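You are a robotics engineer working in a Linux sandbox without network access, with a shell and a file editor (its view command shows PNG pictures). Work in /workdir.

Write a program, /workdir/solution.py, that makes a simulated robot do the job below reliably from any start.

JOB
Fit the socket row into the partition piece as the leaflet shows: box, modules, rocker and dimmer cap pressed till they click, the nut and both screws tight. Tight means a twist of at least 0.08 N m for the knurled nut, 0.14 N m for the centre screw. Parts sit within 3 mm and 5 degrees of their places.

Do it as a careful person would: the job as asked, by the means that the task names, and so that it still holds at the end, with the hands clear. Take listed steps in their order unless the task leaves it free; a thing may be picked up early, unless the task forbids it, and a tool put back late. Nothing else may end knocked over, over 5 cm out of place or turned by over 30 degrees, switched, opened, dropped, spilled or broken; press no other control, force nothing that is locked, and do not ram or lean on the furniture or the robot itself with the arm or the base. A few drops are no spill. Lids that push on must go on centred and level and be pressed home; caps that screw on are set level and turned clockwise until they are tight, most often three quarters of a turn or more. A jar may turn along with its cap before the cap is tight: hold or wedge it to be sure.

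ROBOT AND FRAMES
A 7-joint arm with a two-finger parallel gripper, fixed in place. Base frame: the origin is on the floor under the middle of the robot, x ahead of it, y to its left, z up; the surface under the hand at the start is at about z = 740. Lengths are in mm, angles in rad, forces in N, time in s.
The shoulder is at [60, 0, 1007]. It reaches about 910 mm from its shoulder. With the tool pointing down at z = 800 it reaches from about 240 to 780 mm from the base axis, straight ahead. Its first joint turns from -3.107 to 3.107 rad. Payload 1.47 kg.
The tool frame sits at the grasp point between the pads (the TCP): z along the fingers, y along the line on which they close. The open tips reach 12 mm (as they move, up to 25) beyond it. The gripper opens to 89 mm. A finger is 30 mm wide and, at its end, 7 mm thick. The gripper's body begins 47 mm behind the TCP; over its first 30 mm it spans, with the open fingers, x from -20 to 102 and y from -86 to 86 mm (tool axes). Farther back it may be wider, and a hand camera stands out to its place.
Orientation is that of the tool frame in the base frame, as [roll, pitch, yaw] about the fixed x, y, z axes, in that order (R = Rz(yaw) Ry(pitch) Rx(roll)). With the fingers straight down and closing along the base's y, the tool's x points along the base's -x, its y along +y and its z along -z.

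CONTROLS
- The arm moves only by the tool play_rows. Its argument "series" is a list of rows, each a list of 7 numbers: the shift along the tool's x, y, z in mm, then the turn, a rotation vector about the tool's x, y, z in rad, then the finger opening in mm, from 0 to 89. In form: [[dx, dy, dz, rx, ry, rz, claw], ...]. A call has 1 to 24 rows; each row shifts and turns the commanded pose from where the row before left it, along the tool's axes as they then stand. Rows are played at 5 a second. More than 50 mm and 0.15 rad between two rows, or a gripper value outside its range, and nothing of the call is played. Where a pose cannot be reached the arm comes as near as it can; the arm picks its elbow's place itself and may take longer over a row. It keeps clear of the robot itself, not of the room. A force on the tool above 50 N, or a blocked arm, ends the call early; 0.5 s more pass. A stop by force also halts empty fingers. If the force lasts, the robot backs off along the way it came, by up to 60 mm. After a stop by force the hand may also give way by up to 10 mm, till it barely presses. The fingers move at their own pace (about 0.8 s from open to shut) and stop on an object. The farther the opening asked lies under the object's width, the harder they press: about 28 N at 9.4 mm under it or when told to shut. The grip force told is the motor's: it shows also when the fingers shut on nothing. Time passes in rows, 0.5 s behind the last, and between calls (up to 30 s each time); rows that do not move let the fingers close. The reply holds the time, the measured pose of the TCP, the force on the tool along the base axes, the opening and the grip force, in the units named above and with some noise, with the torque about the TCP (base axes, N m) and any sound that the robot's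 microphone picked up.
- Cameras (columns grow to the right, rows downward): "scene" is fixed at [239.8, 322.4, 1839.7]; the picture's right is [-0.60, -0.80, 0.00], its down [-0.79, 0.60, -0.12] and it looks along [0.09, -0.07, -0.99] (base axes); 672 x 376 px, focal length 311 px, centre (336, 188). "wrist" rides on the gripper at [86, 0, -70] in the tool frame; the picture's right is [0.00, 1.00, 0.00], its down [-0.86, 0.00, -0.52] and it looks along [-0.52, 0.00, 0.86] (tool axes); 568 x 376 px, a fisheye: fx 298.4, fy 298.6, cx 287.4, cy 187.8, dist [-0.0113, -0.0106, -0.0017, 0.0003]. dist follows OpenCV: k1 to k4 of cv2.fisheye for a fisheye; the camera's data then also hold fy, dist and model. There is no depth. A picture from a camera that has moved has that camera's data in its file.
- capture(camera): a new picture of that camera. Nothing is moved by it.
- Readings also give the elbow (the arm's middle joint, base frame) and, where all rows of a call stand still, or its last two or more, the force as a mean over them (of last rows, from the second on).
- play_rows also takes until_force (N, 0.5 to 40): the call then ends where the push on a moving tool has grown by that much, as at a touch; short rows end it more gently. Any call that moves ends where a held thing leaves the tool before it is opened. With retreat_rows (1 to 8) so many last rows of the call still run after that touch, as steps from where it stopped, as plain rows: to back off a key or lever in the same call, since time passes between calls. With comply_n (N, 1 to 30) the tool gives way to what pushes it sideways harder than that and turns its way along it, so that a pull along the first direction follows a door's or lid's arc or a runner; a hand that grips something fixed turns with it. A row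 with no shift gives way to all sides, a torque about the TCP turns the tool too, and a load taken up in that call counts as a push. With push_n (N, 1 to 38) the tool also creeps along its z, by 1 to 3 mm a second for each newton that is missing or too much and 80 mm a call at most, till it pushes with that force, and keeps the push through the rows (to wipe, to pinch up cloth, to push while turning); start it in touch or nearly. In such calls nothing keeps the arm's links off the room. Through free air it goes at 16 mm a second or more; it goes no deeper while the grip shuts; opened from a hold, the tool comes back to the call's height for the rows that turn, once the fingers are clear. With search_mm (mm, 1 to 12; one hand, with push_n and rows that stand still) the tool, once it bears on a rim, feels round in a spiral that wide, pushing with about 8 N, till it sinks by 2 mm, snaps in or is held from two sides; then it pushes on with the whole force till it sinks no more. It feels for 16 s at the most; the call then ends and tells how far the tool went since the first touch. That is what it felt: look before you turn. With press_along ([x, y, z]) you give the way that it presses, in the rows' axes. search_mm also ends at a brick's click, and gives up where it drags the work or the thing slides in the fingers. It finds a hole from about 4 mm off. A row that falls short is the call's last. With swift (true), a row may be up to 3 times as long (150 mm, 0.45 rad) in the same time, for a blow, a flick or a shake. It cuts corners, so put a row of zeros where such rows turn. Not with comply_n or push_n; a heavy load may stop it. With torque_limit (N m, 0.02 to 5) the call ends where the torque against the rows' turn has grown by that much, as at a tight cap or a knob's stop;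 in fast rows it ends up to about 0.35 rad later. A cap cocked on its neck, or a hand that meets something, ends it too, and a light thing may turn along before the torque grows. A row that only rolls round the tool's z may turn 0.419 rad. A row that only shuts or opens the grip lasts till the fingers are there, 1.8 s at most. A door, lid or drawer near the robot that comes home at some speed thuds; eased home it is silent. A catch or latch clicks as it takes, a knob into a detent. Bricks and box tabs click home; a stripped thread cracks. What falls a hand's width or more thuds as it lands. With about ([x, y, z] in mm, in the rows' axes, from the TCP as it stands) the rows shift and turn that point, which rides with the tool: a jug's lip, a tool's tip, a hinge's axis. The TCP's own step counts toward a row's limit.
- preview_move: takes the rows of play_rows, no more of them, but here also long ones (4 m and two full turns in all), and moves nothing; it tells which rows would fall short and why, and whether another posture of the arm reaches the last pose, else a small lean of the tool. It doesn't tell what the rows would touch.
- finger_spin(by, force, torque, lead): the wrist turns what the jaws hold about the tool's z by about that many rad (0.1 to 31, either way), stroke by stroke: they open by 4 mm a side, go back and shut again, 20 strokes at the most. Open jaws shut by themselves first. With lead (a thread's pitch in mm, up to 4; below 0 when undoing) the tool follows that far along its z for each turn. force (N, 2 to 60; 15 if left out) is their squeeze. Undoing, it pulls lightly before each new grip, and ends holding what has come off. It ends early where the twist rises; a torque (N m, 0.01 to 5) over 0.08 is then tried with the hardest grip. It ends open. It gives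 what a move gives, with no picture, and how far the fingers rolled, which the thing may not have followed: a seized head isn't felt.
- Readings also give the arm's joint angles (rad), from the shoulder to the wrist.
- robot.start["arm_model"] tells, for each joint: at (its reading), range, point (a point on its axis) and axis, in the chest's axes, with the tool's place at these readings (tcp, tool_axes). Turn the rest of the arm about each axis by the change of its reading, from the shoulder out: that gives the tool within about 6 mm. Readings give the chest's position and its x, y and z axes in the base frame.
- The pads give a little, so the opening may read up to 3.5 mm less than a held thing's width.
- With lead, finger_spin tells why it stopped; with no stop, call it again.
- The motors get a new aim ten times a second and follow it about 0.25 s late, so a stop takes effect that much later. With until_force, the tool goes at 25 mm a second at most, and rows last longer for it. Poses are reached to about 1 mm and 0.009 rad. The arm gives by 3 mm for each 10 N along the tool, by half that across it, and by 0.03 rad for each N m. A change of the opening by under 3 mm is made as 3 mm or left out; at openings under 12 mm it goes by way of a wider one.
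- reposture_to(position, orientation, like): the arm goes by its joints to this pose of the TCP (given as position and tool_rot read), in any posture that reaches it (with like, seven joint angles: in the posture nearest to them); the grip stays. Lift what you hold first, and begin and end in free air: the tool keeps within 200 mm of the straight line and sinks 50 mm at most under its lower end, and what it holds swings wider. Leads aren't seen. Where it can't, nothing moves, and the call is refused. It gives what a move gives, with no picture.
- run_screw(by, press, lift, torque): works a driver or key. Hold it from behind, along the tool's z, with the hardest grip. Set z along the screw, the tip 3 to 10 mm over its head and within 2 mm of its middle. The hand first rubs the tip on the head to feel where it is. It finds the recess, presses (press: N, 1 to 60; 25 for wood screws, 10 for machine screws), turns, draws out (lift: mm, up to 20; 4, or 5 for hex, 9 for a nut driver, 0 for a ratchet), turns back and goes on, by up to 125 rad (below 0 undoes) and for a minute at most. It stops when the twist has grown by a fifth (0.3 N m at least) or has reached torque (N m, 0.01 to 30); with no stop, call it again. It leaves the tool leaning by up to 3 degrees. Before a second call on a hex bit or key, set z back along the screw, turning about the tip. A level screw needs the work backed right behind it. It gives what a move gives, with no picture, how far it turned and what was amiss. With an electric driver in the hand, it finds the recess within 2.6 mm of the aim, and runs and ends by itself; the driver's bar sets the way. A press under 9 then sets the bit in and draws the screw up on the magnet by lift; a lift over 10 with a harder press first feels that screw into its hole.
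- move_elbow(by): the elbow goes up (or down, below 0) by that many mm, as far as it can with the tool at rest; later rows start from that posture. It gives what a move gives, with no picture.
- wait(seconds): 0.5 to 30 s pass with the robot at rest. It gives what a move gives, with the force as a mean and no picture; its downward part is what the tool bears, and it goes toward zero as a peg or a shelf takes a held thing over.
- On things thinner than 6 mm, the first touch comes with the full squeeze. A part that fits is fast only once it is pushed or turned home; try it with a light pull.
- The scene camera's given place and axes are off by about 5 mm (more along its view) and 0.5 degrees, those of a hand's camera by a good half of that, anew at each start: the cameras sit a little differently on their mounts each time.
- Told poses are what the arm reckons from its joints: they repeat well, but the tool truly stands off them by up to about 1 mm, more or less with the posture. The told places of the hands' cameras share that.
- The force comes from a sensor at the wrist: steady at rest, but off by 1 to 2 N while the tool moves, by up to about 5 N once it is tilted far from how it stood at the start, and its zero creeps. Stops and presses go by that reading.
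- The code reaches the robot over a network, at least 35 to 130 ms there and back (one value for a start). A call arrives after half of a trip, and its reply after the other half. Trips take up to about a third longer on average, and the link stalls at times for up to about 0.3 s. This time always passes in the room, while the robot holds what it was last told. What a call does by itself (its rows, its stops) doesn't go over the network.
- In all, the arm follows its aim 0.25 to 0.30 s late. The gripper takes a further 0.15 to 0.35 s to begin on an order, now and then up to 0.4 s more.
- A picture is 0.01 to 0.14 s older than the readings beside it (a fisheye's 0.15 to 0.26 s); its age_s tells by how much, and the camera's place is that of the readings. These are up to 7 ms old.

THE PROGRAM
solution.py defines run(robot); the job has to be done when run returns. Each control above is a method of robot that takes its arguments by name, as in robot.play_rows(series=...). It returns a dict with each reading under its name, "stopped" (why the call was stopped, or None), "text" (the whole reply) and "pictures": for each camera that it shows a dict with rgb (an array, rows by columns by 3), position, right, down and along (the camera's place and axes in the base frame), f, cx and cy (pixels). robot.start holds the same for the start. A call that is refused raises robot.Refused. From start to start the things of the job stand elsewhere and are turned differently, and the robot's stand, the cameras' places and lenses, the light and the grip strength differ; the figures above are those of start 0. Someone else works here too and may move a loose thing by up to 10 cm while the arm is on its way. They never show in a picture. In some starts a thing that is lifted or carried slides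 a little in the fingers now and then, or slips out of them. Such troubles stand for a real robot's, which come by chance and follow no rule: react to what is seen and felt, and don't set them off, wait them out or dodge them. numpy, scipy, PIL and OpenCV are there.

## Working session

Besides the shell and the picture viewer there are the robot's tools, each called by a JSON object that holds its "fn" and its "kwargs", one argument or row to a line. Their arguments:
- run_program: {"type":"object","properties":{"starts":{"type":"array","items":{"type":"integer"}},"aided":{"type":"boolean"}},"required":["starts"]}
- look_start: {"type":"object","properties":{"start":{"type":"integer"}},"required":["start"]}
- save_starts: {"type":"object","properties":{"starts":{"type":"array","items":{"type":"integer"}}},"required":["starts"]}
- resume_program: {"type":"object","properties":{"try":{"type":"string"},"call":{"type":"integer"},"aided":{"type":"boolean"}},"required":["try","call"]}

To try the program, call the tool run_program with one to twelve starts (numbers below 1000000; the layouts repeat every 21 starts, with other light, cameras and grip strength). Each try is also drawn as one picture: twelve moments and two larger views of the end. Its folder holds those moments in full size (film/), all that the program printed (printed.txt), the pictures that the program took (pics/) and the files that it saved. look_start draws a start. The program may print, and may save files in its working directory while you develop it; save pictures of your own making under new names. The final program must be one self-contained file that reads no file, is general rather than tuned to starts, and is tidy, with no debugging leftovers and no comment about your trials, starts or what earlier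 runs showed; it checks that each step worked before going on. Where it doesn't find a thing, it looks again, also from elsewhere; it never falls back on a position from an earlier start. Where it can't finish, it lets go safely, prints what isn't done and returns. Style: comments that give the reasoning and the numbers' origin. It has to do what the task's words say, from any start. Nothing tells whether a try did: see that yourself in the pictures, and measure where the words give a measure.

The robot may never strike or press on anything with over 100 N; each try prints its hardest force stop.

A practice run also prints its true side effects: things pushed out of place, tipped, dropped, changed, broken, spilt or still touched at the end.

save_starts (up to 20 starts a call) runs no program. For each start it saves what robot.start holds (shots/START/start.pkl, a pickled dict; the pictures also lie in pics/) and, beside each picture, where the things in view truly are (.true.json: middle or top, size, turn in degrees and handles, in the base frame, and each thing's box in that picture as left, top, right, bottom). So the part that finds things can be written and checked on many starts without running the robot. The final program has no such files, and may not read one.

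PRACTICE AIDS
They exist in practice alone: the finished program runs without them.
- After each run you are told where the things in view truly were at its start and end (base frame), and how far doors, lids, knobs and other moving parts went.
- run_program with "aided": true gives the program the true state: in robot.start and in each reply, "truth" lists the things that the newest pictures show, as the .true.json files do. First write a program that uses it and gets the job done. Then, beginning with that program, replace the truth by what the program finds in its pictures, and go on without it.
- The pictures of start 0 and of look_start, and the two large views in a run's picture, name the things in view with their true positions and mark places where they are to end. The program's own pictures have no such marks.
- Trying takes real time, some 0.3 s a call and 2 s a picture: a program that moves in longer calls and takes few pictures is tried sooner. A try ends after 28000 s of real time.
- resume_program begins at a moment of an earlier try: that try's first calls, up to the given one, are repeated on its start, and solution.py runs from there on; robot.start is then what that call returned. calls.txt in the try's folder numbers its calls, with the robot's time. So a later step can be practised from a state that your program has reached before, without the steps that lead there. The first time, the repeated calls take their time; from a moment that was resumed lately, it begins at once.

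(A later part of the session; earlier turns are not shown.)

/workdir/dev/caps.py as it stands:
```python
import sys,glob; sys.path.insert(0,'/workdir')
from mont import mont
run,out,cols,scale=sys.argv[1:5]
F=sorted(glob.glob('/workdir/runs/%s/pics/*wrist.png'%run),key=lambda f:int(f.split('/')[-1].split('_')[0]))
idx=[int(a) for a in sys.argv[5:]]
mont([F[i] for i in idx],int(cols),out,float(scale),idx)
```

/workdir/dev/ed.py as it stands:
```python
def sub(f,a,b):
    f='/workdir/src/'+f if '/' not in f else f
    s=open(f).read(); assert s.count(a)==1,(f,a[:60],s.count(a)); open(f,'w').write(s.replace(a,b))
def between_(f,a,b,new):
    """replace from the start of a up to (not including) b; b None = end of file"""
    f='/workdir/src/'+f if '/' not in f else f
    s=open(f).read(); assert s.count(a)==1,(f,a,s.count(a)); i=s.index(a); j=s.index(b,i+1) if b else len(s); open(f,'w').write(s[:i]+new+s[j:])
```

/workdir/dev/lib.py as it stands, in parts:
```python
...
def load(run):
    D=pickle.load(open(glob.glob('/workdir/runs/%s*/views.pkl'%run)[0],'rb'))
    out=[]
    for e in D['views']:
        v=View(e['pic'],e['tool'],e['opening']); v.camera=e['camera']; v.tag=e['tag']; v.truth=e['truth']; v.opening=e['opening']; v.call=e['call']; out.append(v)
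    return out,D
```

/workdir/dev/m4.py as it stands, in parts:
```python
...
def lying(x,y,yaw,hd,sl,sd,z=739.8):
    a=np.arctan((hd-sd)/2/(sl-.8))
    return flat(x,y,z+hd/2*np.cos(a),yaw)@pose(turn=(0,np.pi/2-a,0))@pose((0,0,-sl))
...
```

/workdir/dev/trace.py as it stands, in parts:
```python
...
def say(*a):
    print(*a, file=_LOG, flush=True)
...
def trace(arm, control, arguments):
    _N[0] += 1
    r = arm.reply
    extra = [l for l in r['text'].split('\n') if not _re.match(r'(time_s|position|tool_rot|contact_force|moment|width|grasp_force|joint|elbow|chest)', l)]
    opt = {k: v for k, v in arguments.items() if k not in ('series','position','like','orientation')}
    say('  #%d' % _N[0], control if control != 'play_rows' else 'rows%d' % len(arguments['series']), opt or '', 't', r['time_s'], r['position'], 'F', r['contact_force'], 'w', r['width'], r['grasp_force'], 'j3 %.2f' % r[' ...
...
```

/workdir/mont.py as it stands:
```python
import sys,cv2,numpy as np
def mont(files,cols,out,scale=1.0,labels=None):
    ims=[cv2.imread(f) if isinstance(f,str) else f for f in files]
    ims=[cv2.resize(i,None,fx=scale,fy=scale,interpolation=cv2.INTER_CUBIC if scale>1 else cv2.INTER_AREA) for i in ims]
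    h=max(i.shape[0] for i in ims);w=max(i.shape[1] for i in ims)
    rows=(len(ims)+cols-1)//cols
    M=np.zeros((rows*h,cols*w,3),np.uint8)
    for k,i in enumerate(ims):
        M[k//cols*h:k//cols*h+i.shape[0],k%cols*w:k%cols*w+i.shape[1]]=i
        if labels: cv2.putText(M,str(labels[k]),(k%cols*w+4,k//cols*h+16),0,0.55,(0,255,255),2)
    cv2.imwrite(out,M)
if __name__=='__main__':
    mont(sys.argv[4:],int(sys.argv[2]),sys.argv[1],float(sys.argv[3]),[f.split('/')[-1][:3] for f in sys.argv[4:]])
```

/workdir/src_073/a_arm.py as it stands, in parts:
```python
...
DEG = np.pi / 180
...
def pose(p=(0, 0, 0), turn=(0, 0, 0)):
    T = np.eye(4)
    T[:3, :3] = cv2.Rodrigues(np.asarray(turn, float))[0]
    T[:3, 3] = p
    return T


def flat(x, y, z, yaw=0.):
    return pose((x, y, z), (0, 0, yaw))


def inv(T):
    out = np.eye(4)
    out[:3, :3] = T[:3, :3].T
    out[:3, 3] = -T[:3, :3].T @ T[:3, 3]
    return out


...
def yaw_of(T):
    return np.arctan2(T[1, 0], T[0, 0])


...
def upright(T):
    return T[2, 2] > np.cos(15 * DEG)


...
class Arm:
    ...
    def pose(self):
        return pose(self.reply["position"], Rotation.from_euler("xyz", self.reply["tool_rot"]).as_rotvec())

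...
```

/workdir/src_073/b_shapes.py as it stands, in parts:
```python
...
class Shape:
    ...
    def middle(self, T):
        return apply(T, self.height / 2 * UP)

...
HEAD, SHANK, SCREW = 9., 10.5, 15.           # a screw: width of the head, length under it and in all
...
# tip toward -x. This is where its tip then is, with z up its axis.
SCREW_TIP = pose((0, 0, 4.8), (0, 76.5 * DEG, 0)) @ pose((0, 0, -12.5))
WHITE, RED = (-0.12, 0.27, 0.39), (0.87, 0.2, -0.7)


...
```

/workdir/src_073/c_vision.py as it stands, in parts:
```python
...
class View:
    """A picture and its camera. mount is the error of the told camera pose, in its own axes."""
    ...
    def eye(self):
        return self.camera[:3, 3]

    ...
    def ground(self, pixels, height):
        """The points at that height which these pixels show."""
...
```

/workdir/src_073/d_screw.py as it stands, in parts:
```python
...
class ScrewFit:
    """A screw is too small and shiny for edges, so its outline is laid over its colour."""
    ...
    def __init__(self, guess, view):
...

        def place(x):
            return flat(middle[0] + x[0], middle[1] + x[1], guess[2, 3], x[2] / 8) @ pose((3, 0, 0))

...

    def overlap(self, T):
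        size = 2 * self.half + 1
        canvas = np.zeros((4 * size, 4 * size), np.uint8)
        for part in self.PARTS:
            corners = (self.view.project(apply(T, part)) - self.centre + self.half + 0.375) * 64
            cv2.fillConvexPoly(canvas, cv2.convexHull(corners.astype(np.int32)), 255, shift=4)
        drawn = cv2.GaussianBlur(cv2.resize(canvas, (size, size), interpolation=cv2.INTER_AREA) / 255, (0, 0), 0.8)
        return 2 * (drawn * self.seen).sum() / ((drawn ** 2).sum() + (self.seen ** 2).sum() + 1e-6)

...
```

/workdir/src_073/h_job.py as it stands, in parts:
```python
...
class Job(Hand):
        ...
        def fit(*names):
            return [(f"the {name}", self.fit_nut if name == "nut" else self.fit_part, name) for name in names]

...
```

View /workdir/v/a.png

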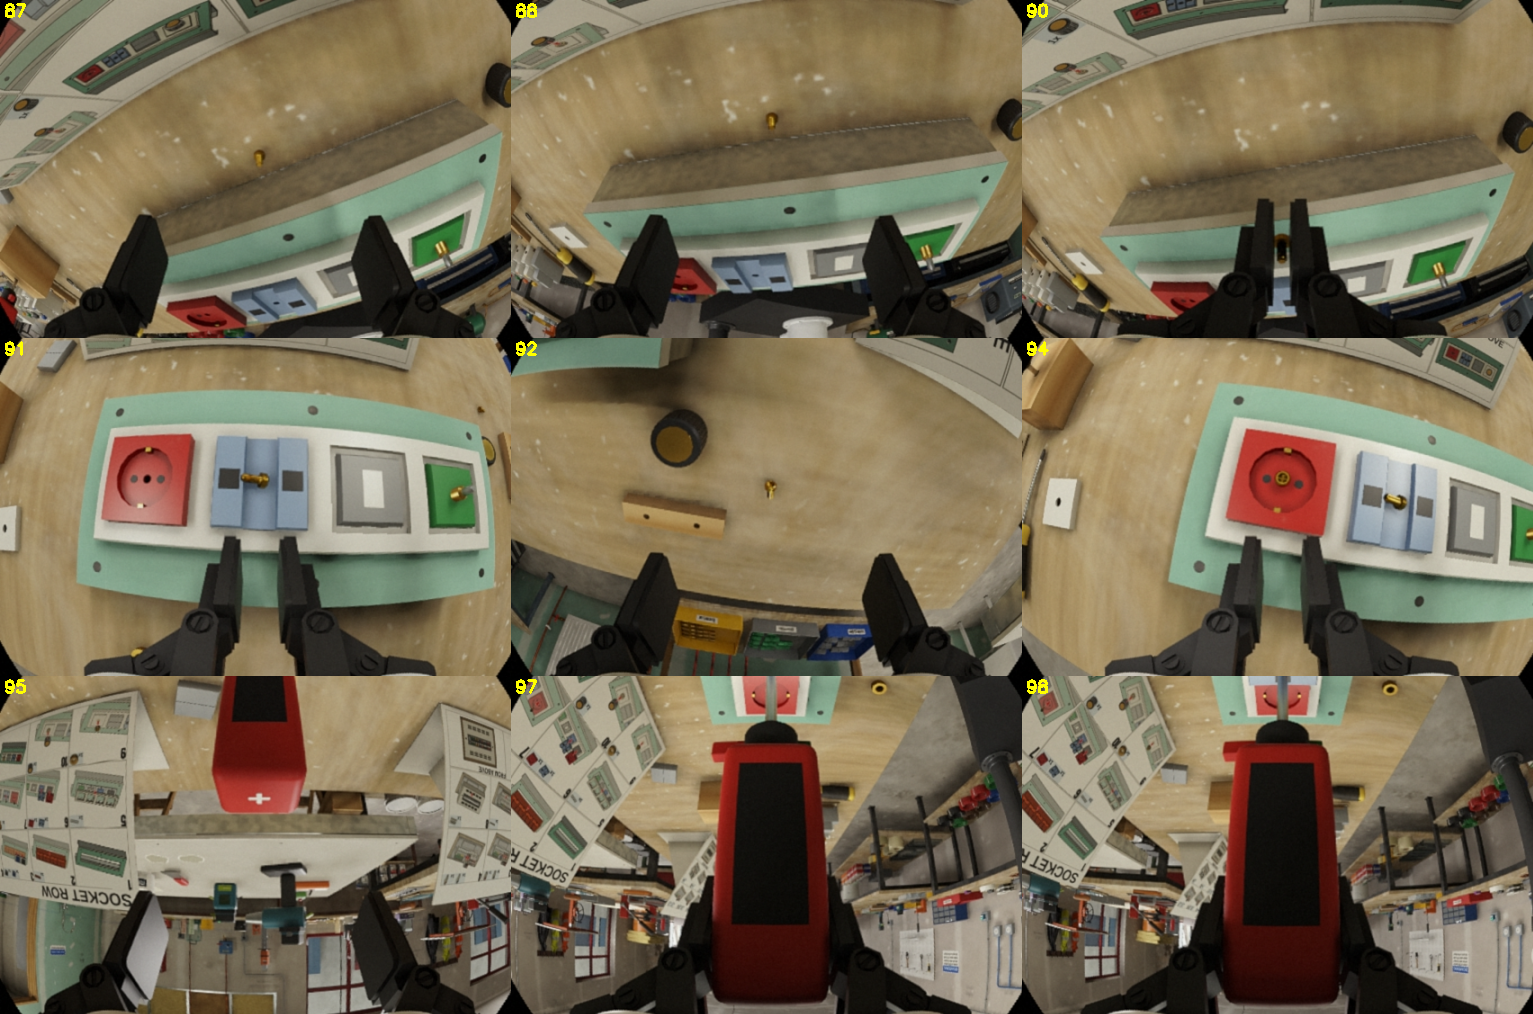

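View /workdir/v/b.png

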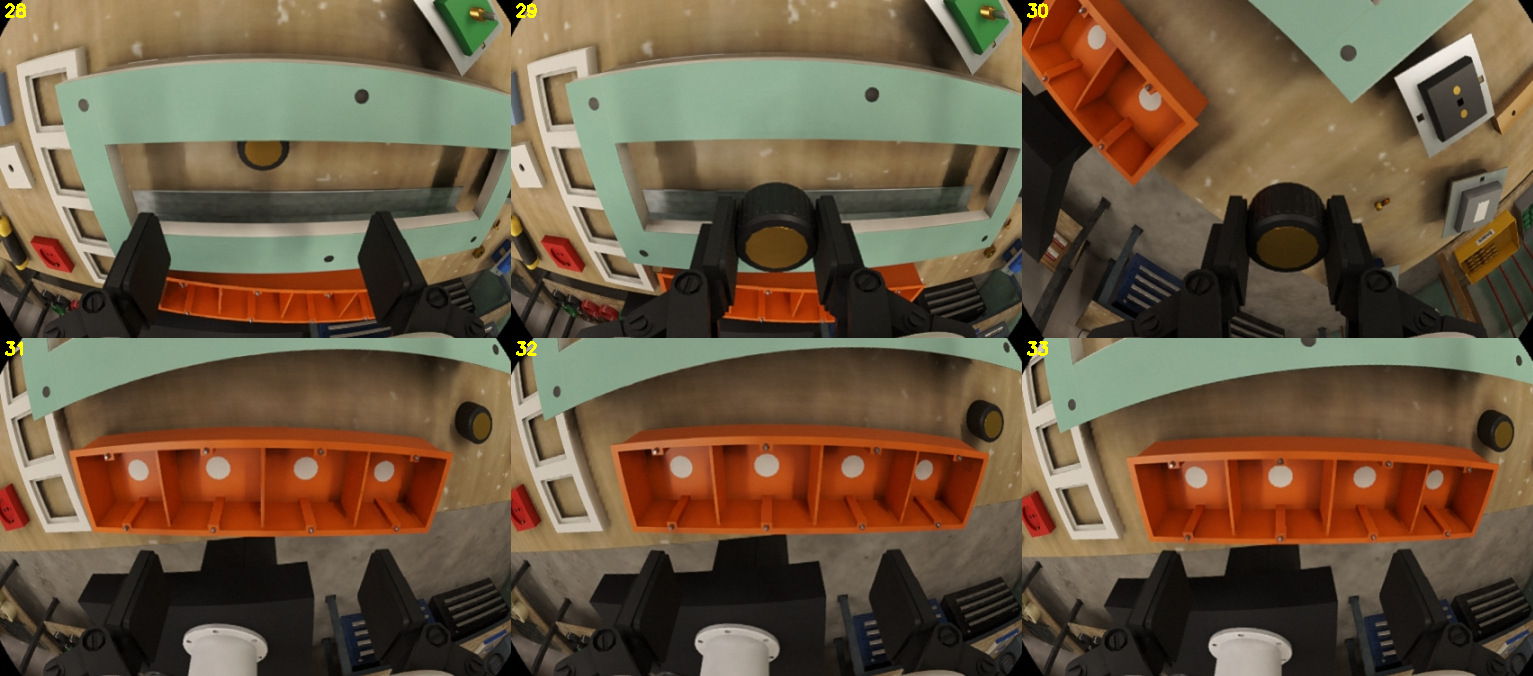

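```bash
cd /workdir && python3 - <<'E'
import glob,cv2,sys
from mont import mont
F=sorted(glob.glob('runs/073_start138/pics/*wrist.png'),key=lambda f:int(f.split('/')[-1].split('_')[0]))
ims=[]
for i,(x,y) in [(89,(287,160)),(90,(287,275)),(91,(287,160)),(92,(287,165)),(93,(287,275)),(94,(287,160))]:
    im=cv2.imread(F[i]); ims.append(cv2.resize(im[y-45:y+45,x-55:x+55],None,fx=4.5,fy=4.5,interpolation=cv2.INTER_CUBIC))
mont(ims,3,'v/a.png',1,[89,90,91,92,93,94])
E
cat runs/073_start138/pics/566_wrist.json | head -c 900; echo; grep -B14 -A8 "^pecked" runs/070_start133/trace.txt | grep -v "^   fit" | cut -c1-190 | head -50; grep -h "^standing" runs/0[67]*/trace.txt | sort -k2 -n | awk '{printf "%.2f ",$2}'
```

```text
{"position": [576.1, 472.9, 917.3], "right": [0.5638, -0.8259, -0.0024], "down": [-0.6657, -0.4563, 0.5906], "along": [-0.4888, -0.3313, -0.807], "f": 298.4, "cx": 287.4, "cy": 187.8, "fy": 298.6, "dist": [-0.0113, -0.0106, -0.0017, 0.0003], "model": "fisheye", "age_s": 0.211}
  #516 rows1  t 835.6 [418.6, 234.5, 841.0] F [0.4, 0.4, 0.1] w 25.2 0.1 j3 0.10 
  #517 rows12 {'until_force': 6} t 839.1 [419.1, 234.4, 770.3] F [0.5, 0.8, 0.1] w 25.2 0.1 j3 0.03 
  #518 rows4  t 840.5 [419.4, 234.8, 766.1] F [-0.8, 0.2, 3.1] w 25.2 0.0 j3 0.03 
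  #519 rows3  t 842.5 [419.5, 234.5, 765.9] F [-0.2, -0.4, 4.0] w 8.9 28.1 j3 0.03 
  #520 rows4  t 843.9 [418.7, 234.4, 856.2] F [0.3, 0.7, -0.6] w 8.9 28.2 j3 0.03 
  #521 rows1  t 844.7 [418.9, 234.6, 856.0] F [0.4, 0.7, -0.3] w 8.9 28.3 j3 0.03 
  #522 capture 84 first screw
  #523 rows6  t 846.9 [421.8, 155.1, 872.1] F [0.1, 0.8, -0.1] w 8.9 27.7 j3 0.01 
  #524 rows6  t 848.7 [458.0, 43.5, 896.6] F [0.4, 0.4, -0.2] w 8.9 28.3 j3 -0.07 
  #525 rows6  t 850.5 [495.2, -6.6, 899.7] F [0.5, 0.0, -0.3] w 8.9 27.9 j3 -0.14 
  #526 reposture_to  t 851.5 [495.0, -6.9, 899.4] F [0.4, 0.0, -0.7] w 8.9 28.4 j3 0.01 
  #527 rows2 {'until_force': 8} t 853.8 [495.0, -6.6, 856.2] F [0.4, 0.2, -0.5] w 8.9 27.8 j3 0.01 
  #528 rows4  t 855.3 [495.0, -6.6, 855.3] F [0.5, 0.1, -0.5] w 8.9 27.5 j3 0.01 
  #529 rows14 {'until_force': 3} t 859.0 [494.7, -6.7, 843.4] F [0.4, 0.0, 0.0] w 8.9 27.5 j3 0.00 stopped in row 14: FORCE
pecked -0.8485918745919889 [-30.99  -0.43  83.53] [-0.07, -0.07, 0.02]
  #530 rows3  t 860.8 [494.7, -6.7, 843.4] F [0.6, 0.2, -0.2] w 18.1 0.1 j3 0.00 
  #531 rows2  t 861.8 [494.1, -7.2, 892.9] F [0.0, -0.1, -0.3] w 18.1 0.1 j3 0.00 
  #532 reposture_to  t 863.0 [493.8, -7.3, 972.7] F [0.3, 0.0, -0.5] w 18.1 0.0 j3 0.00 
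  #533 reposture_to  t 866.5 [479.0, -23.6, 954.1] F [0.4, 0.6, -0.3] w 18.1 0.0 j3 0.00 
  #534 reposture_to  t 867.6 [479.2, -23.4, 874.0] F [0.3, 0.5, -0.2] w 18.1 0.1 j3 0.00 
  #535 rows1  t 868.4 [478.9, -23.1, 874.2] F [0.3, 0.8, -0.2] w 18.1 0.0 j3 0.00 
  #536 capture 85 None
standing 0.95327574
--
  #547 rows1  t 888.1 [565.6, -434.6, 856.1] F [0.6, 0.5, -0.3] w 9.2 27.8 j3 0.03 
  #548 capture 87 second screw
  #549 rows6  t 890.6 [584.8, -349.7, 881.8] F [0.4, 0.5, -0.4] w 9.2 27.7 j3 -0.06 
  #550 rows6  t 892.4 [586.3, -224.3, 868.5] F [0.3, 0.5, 0.0] w 9.2 28.1 j3 -0.19 
  #551 rows6  t 894.4 [567.8, -126.5, 870.4] F [0.8, 0.6, -0.5] w 9.2 28.1 j3 -0.31 
  #552 rows6  t 896.3 [542.2, -52.5, 885.0] F [0.7, 0.5, -0.3] w 9.2 28.1 j3 -0.46 
  #553 rows6  t 898.3 [518.9, 7.0, 907.3] F [0.3, 0.1, -0.3] w 9.2 27.8 j3 -0.55 
  #554 rows6  t 900.1 [496.8, 58.9, 935.4] F [0.6, 0.0, -0.8] w 9.2 27.8 j3 -0.63 
  #555 move_elbow {'by': 100} t 901.1 [497.1, 59.2, 935.3] F [0.3, 0.0, -0.8] w 9.2 27.8 j3 -0.48 out of reach, approached as far as the arm can: row 1
  #556 rows3  t 902.3 [495.3, 64.5, 897.7] F [0.5, 0.2, -0.5] w 9.2 27.6 j3 -0.47 
  #557 reposture_to  t 903.6 [495.0, 64.7, 898.9] F [0.8, 0.0, -0.7] w 9.2 27.4 j3 -0.01 
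  #558 rows2 {'until_force': 8} t 905.9 [496.0, 64.4, 855.2] F [0.4, -0.1, -0.6] w 9.2 27.9 j3 -0.02 
  #559 rows4  t 907.4 [496.0, 64.4, 855.5] F [0.4, 0.0, -0.2] w 9.2 27.6 j3 -0.02 
  #560 rows14 {'until_force': 3} t 910.9 [494.8, 64.6, 842.2] F [-1.7, 0.0, 0.5] w 9.2 27.6 j3 -0.02 stopped in row 14: FORCE
pecked -1.409277991174804 [-102.03   -0.64   82.97] [-0.08, -0.06, -0.04]
  #561 rows3  t 912.3 [495.1, 64.6, 842.3] F [0.4, -0.1, -0.4] w 18.1 0.1 j3 -0.02 
  #562 rows2  t 913.3 [494.8, 64.0, 892.6] F [0.6, -0.1, -0.2] w 18.1 0.1 j3 -0.02 
  #563 reposture_to  t 914.5 [494.8, 63.8, 973.1] F [0.6, 0.0, -0.7] w 18.1 0.1 j3 -0.03 
  #564 reposture_to  t 918.0 [479.9, 45.3, 954.5] F [0.3, 0.7, -0.6] w 18.1 0.1 j3 0.00 
  #565 reposture_to  t 919.1 [479.5, 45.3, 873.9] F [0.4, 0.7, -0.7] w 18.1 0.0 j3 0.00 
  #566 rows1  t 919.9 [479.6, 45.3, 874.4] F [0.4, 0.7, -0.7] w 18.1 0.1 j3 0.00 
  #567 capture 88 None
standing 1.0461905
0.83 0.87 0.89 0.90 0.91 0.92 0.92 0.93 0.94 0.94 0.94 0.94 0.94 0.95 0.95 0.95 0.96 0.96 0.96 0.96 0.97 0.97 0.98 0.99 0.99 0.99 0.99 1.00 1.00 1.00 1.00 1.01 1.01 1.02 1.02 1.02 1.03 1.03 1.03 1.04 1.04 1.04 1.04 1.04 1.04 1.05 1.05 1.05 1.05 1.05 1.05 1.05 1.06 1.06 1.08 1.08 1.08 1.09 1.10 1.10 1.11 1.11 1.13 1.14 1.14 1.15 1.15 1.16 
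```

View /workdir/v/a.png

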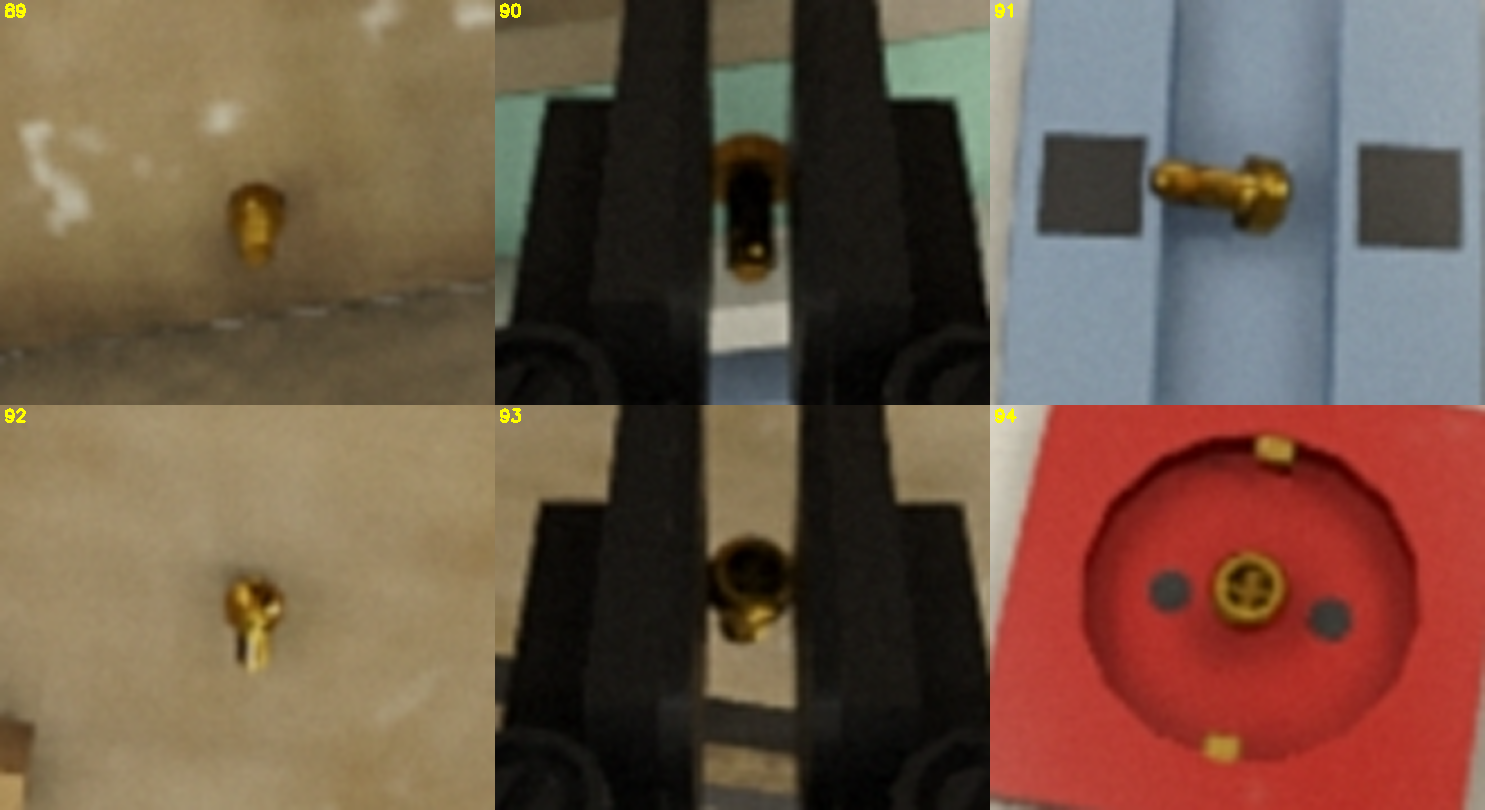

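```bash
cd /workdir && python3 dev/caps.py 073_start138 v/a.png 3 0.9 71 72 73 74 78 80 84 85 86; sed -n 428,520p runs/073_start138/calls.txt | awk '{printf "%s %s %s; ",$1,$2,$4}'
```

```text
428 681.4 reposture_to; 429 682.2 play_rows; 430 682.4 capture; 431 684.7 play_rows; 432 685.5 play_rows; 433 689.0 play_rows; 434 690.5 play_rows; 435 692.1 play_rows; 436 693.5 play_rows; 437 694.4 play_rows; 438 694.5 capture; 439 696.3 play_rows; 440 697.5 play_rows; 441 699.1 play_rows; 442 701.1 play_rows; 443 703.1 play_rows; 444 705.8 reposture_to; 445 706.6 play_rows; 446 706.8 capture; 447 707.9 reposture_to; 448 708.8 play_rows; 449 708.9 capture; 450 711.1 reposture_to; 451 712.0 play_rows; 452 712.1 capture; 453 713.9 reposture_to; 454 715.5 play_rows; 455 715.6 capture; 456 716.8 reposture_to; 457 717.6 play_rows; 458 717.8 capture; 459 719.2 reposture_to; 460 720.0 play_rows; 461 720.1 capture; 462 751.1 reposture_to; 463 754.6 reposture_to; 464 756.3 reposture_to; 465 758.5 play_rows; 466 762.8 play_rows; 467 765.6 play_rows; 468 770.8 play_rows; 469 773.8 play_rows; 470 776.1 play_rows; 471 779.6 reposture_to; 472 780.5 play_rows; 473 780.6 capture; 474 782.5 reposture_to; 475 784.0 play_rows; 476 784.2 capture; 477 785.6 reposture_to; 478 786.5 play_rows; 479 786.6 capture; 480 788.5 reposture_to; 481 790.0 play_rows; 482 790.2 capture; 483 792.1 reposture_to; 484 793.0 play_rows; 485 793.1 capture; 486 795.2 reposture_to; 487 796.0 play_rows; 488 796.1 capture; 489 797.9 play_rows; 490 799.7 reposture_to; 491 800.5 play_rows; 492 800.6 capture; 493 803.0 play_rows; 494 803.9 play_rows; 495 807.4 play_rows; 496 808.9 play_rows; 497 810.7 play_rows; 498 812.3 play_rows; 499 813.5 play_rows; 500 814.6 play_rows; 501 817.4 play_rows; 502 818.2 reposture_to; 503 819.1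 play_rows; 504 819.2 capture; 505 821.3 play_rows; 506 822.2 play_rows; 507 825.8 play_rows; 508 827.2 play_rows; 509 829.2 play_rows; 510 830.8 play_rows; 511 832.1 play_rows; 512 833.2 play_rows; 513 835.9 play_rows; 514 837.0 reposture_to; 515 837.9 play_rows; 516 838.0 capture; 517 840.0 play_rows; 518 841.0 reposture_to; 519 841.9 play_rows; 520 842.0 capture; 
```

View /workdir/v/a.png

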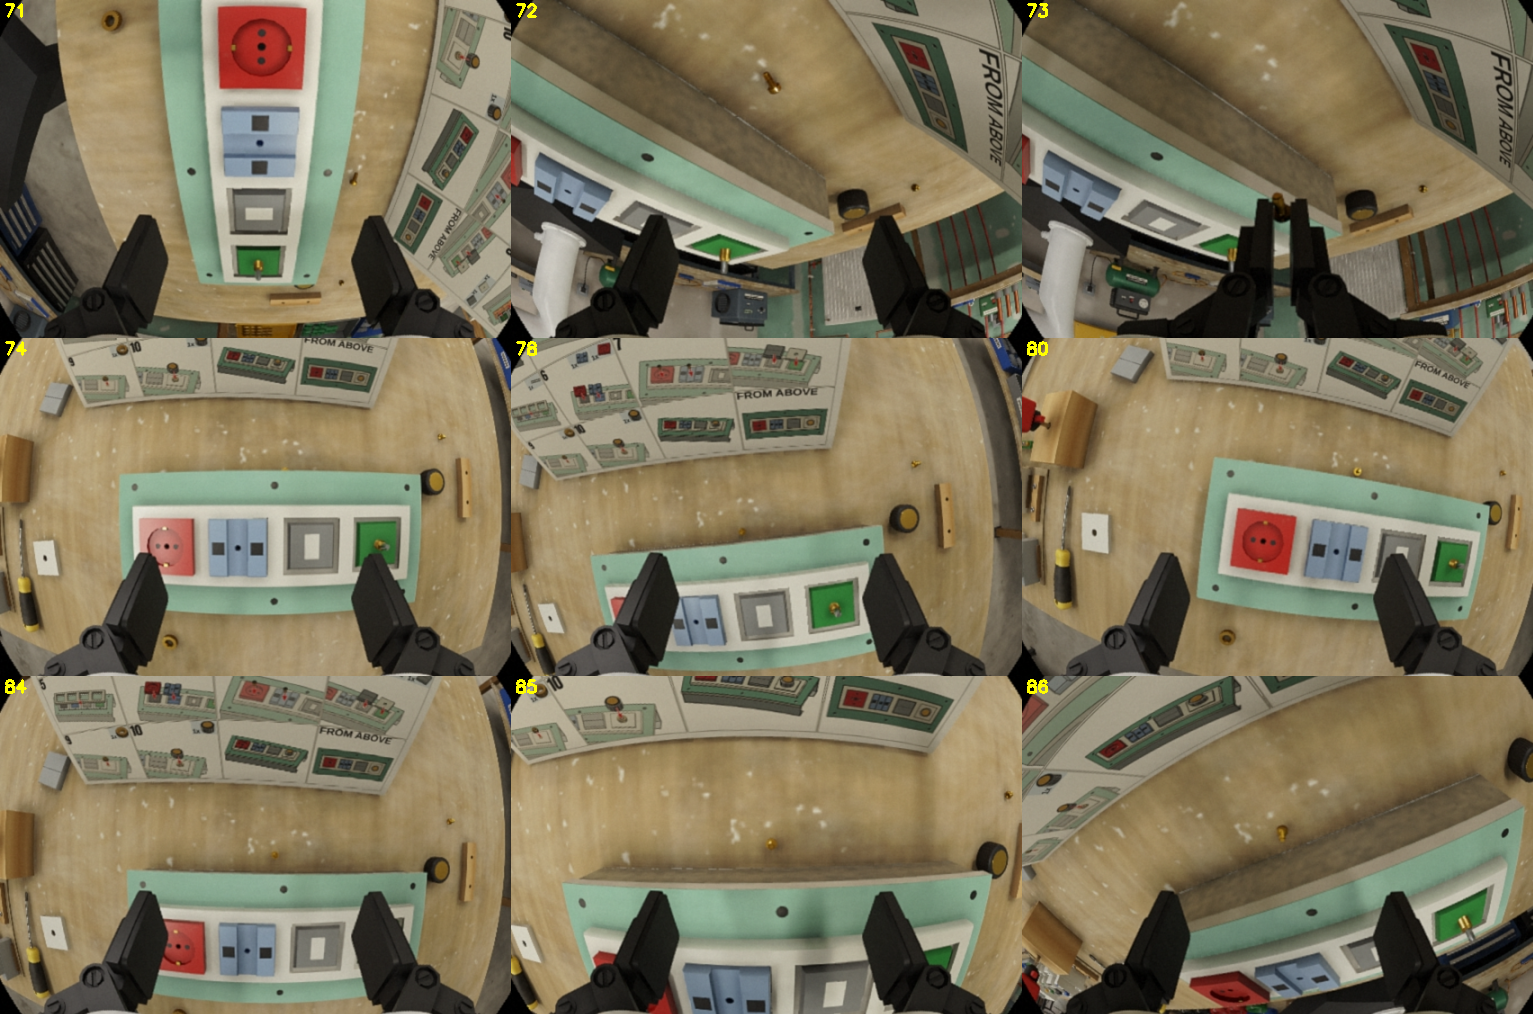

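```bash
cd /workdir && cat dev/lib.py; grep -A4 "^grip box" runs/0[67]*/trace.txt >/dev/null; python3 - <<'E'
import glob,re
for nm in ('box','frame'):
    S=[]
    for f in glob.glob('/workdir/runs/0[67]*/trace.txt'):
        L=open(f).read().split('\n')
        for i,l in enumerate(L):
            if l.startswith('grip '+nm):
                for m in L[i:i+12]:
                    r=re.match(r"   fit \d+ \['%s'\].*share ([\d.]+)"%nm,m)
                    if r: S.append(float(r.group(1))); break
    print(nm,sorted(S))
E
grep -c "bad width" runs/0[67]*/trace.txt | grep -v ":0"
```

```text
import sys,glob,pickle,os
os.chdir('/workdir')
for _f in sorted(glob.glob('/workdir/src/[a-y]_*.py'))+['/workdir/dev/trace.py']: exec(compile(open(_f).read(),_f,'exec'))
_DRAW[0]=False
sys.path.insert(0,'/workdir')
from mont import mont
def load(run):
    D=pickle.load(open(glob.glob('/workdir/runs/%s*/views.pkl'%run)[0],'rb'))
    out=[]
    for e in D['views']:
        v=View(e['pic'],e['tool'],e['opening']); v.camera=e['camera']; v.tag=e['tag']; v.truth=e['truth']; v.opening=e['opening']; v.call=e['call']; out.append(v)
    return out,D
box [0.16, 0.2, 0.26, 0.26, 0.28, 0.96, 0.97, 0.97, 0.97, 0.97, 0.97, 0.97, 0.97, 0.98, 0.98, 0.98, 0.98, 0.98, 0.98, 0.98, 0.99, 0.99, 0.99, 0.99, 0.99, 0.99, 0.99, 0.99, 0.99, 0.99, 0.99, 0.99, 0.99, 0.99, 0.99, 0.99, 0.99, 0.99, 1.0, 1.0, 1.0, 1.0, 1.0, 1.0, 1.0, 1.0, 1.0, 1.0]
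frame [0.86, 0.88, 0.89, 0.89, 0.89, 0.9, 0.9, 0.91, 0.91, 0.91, 0.92, 0.92, 0.92, 0.92, 0.92, 0.93, 0.93, 0.93, 0.94, 0.94, 0.94, 0.94, 0.94, 0.94, 0.95, 0.95, 0.95, 0.95, 0.95, 0.95, 0.95, 0.96, 0.96, 0.96, 0.96, 0.96, 0.96, 0.96, 0.96, 0.96, 0.96, 0.96, 0.96, 0.96, 0.96, 0.97, 0.97, 0.97, 0.97, 0.97, 0.98, 0.98, 0.98, 0.98, 0.98, 0.98, 0.98, 0.98, 0.98, 0.98, 0.99, 0.99, 0.99, 0.99, 0.99, 0.99, 0.99, 0.99, 0.99, 1.0, 1.0]
runs/060_start105/trace.txt:1
runs/060_start111/trace.txt:1
runs/060_start112/trace.txt:4
runs/063_start117/trace.txt:1
runs/063_start120/trace.txt:1
runs/063_start124/trace.txt:1
runs/063_start125/trace.txt:1
runs/070_start127/trace.txt:1
runs/070_start130/trace.txt:1
runs/070_start133/trace.txt:3
runs/070_start136/trace.txt:1
```

```bash
cd /workdir && python3 - <<'E'
import sys; sys.path.insert(0,'dev')
from ed import *
sub('b_shapes.py','''SCREW_TIP = pose((0, 0, 4.8), (0, 76.5 * DEG, 0)) @ pose((0, 0, -12.5))
''','''SCREW_TIP = pose((0, 0, 4.8), (0, 76.5 * DEG, 0)) @ pose((0, 0, -12.5))
ON_HEAD = pose((0, 0, SCREW), (np.pi, 0, 0)) @ inv(SCREW_TIP)      # as a fallen one may land
''')
between_('d_screw.py','''        def place(x):''','''    def overlap(self, T):''','''        def lying(x):
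            return flat(middle[0] + x[0], middle[1] + x[1], guess[2, 3], x[2] / 8) @ pose((3, 0, 0))

        def on_head(x):
            return flat(middle[0] + x[0], middle[1] + x[1], guess[2, 3]) @ ON_HEAD

        start = max((np.array([0, 0, 8 * yaw * DEG]) for yaw in range(0, 360, 15)), key=lambda x: self.overlap(lying(x)))
        for place, x in ((lying, start), (lying, start + (0, 0, 8 * np.pi)), (on_head, np.zeros(2))):
            best = minimize(lambda x: -self.overlap(place(x)), x, method="Nelder-Mead",
                            options=dict(initial_simplex=np.vstack([x, x + np.eye(len(x))]), xatol=0.03, fatol=1e-3))
            say('   screw fit', place.__name__, place(best.x)[:3, 3], yaw_of(place(best.x)) / DEG, round(-best.fun, 3), self.contrast); self.all = getattr(self, 'all', []) + [-best.fun]
            if -best.fun > self.share:
                self.pose, self.share = place(best.x), -best.fun

''')
E
cat > /tmp/t.py <<'E'
import sys; sys.path.insert(0,'/workdir/dev')
from lib import *
import json,re
from PIL import Image
def pics(run):
    F=sorted(glob.glob('/workdir/runs/%s/pics/*wrist.png'%run),key=lambda f:int(f.split('/')[-1].split('_')[0]))
    def get(i):
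        d=json.load(open(F[i][:-3]+'json')); d['rgb']=np.array(Image.open(F[i]).convert('RGB')); return View(d)
    return get
g=pics('073_start138')
for i,px in [(72,(290,91)),(85,(289,187)),(86,(289,173)),(87,(288,175)),(88,(288,133)),(89,(288,165)),(92,(288,168))]:
    v=g(i); p=v.ground(px,743); f=ScrewFit(flat(p[0],p[1],740)@pose((4,0,0)),v); print(i,np.array(f.all).round(3),f.contrast,upright(f.pose))
# all the earlier close looks at lying screws
R=[]
for f in sorted(glob.glob('/workdir/runs/0[67]*/trace.txt')):
    run=f.split('/')[3]
    L=open(f).read().split('\n'); V=None
    for i,l in enumerate(L):
        m=re.match(r'\s+screw fit \[\s*([-\d.]+)\s+([-\d.]+)\s+([-\d.]+)\s*\] ([-\d.]+)',l)
        if m:
            c=[re.search(r'capture (\d+)',x) for x in L[max(0,i-3):i]]; c=[x for x in c if x]
            if not c: continue
            V=V or load(run)[0]
            x,y,z,a=map(float,m.groups()); fit=ScrewFit(flat(x,y,z,a*DEG),V[int(c[-1].group(1))])
            if hasattr(fit,'all'): R.append((max(fit.all[:2])-fit.all[2],max(fit.all[:2]),fit.all[2],fit.contrast,run,c[-1].group(1)))
R.sort(); print(len(R))
for r in R[:22]: print(np.round(r[:4],3),r[4:])
print(np.percentile([r[0] for r in R],[25,50,75]))
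E
time python3 /tmp/t.py
```

```text
72 [0.93 0.77 0.77] 1.2972164 True
85 [0.84 0.8  0.98] 0.89272964 False
86 [0.99 0.82 0.99] 1.0318637 False
87 [0.98 0.82 0.99] 1.0795294 False
88 [0.98 0.8  0.99] 1.1981455 False
89 [0.97 0.81 0.99] 1.152662 False
92 [0.94 0.77 0.95] 1.1409005 False
247
[-0.02  0.89  0.9   1.05] ('060_start107', '70')
[-0.01  0.93  0.94  1.25] ('070_start128', '73')
[-0.01  0.4   0.41  0.6 ] ('063_start114', '49')
[-0.01  0.96  0.97  1.15] ('070_start127', '75')
[-0.01  0.95  0.96  1.01] ('060_start112', '78')
[-0.01  0.93  0.94  0.99] ('070_start135', '78')
[-0.01  0.94  0.95  1.22] ('060_start111', '86')
[-0.01  0.91  0.92  1.11] ('060_start112', '75')
[-0.    0.95  0.95  1.23] ('063_start117', '90')
[-0.    0.97  0.98  0.99] ('070_start127', '67')
[-0.    0.97  0.97  1.21] ('070_start126', '72')
[-0.    0.98  0.98  1.15] ('063_start119', '73')
[-0.    0.98  0.98  1.2 ] ('070_start136', '98')
[-0.    0.97  0.97  1.02] ('060_start107', '73')
[0.   0.97 0.97 1.18] ('063_start119', '70')
[0.   0.96 0.96 1.17] ('070_start130', '89')
[0.   0.95 0.95 1.36] ('063_start118', '69')
[0.   0.98 0.98 1.29] ('060_start102', '71')
[0.   0.97 0.97 1.09] ('063_start124', '88')
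[0.   0.98 0.98 1.12] ('063_start121', '68')
[0.   0.97 0.97 1.1 ] ('063_start120', '71')
[0.   0.97 0.97 1.07] ('070_start135', '75')
[0.01 0.14 0.2 ]
real	0m29.339s
user	0m22.424s
sys	0m5.987s
```

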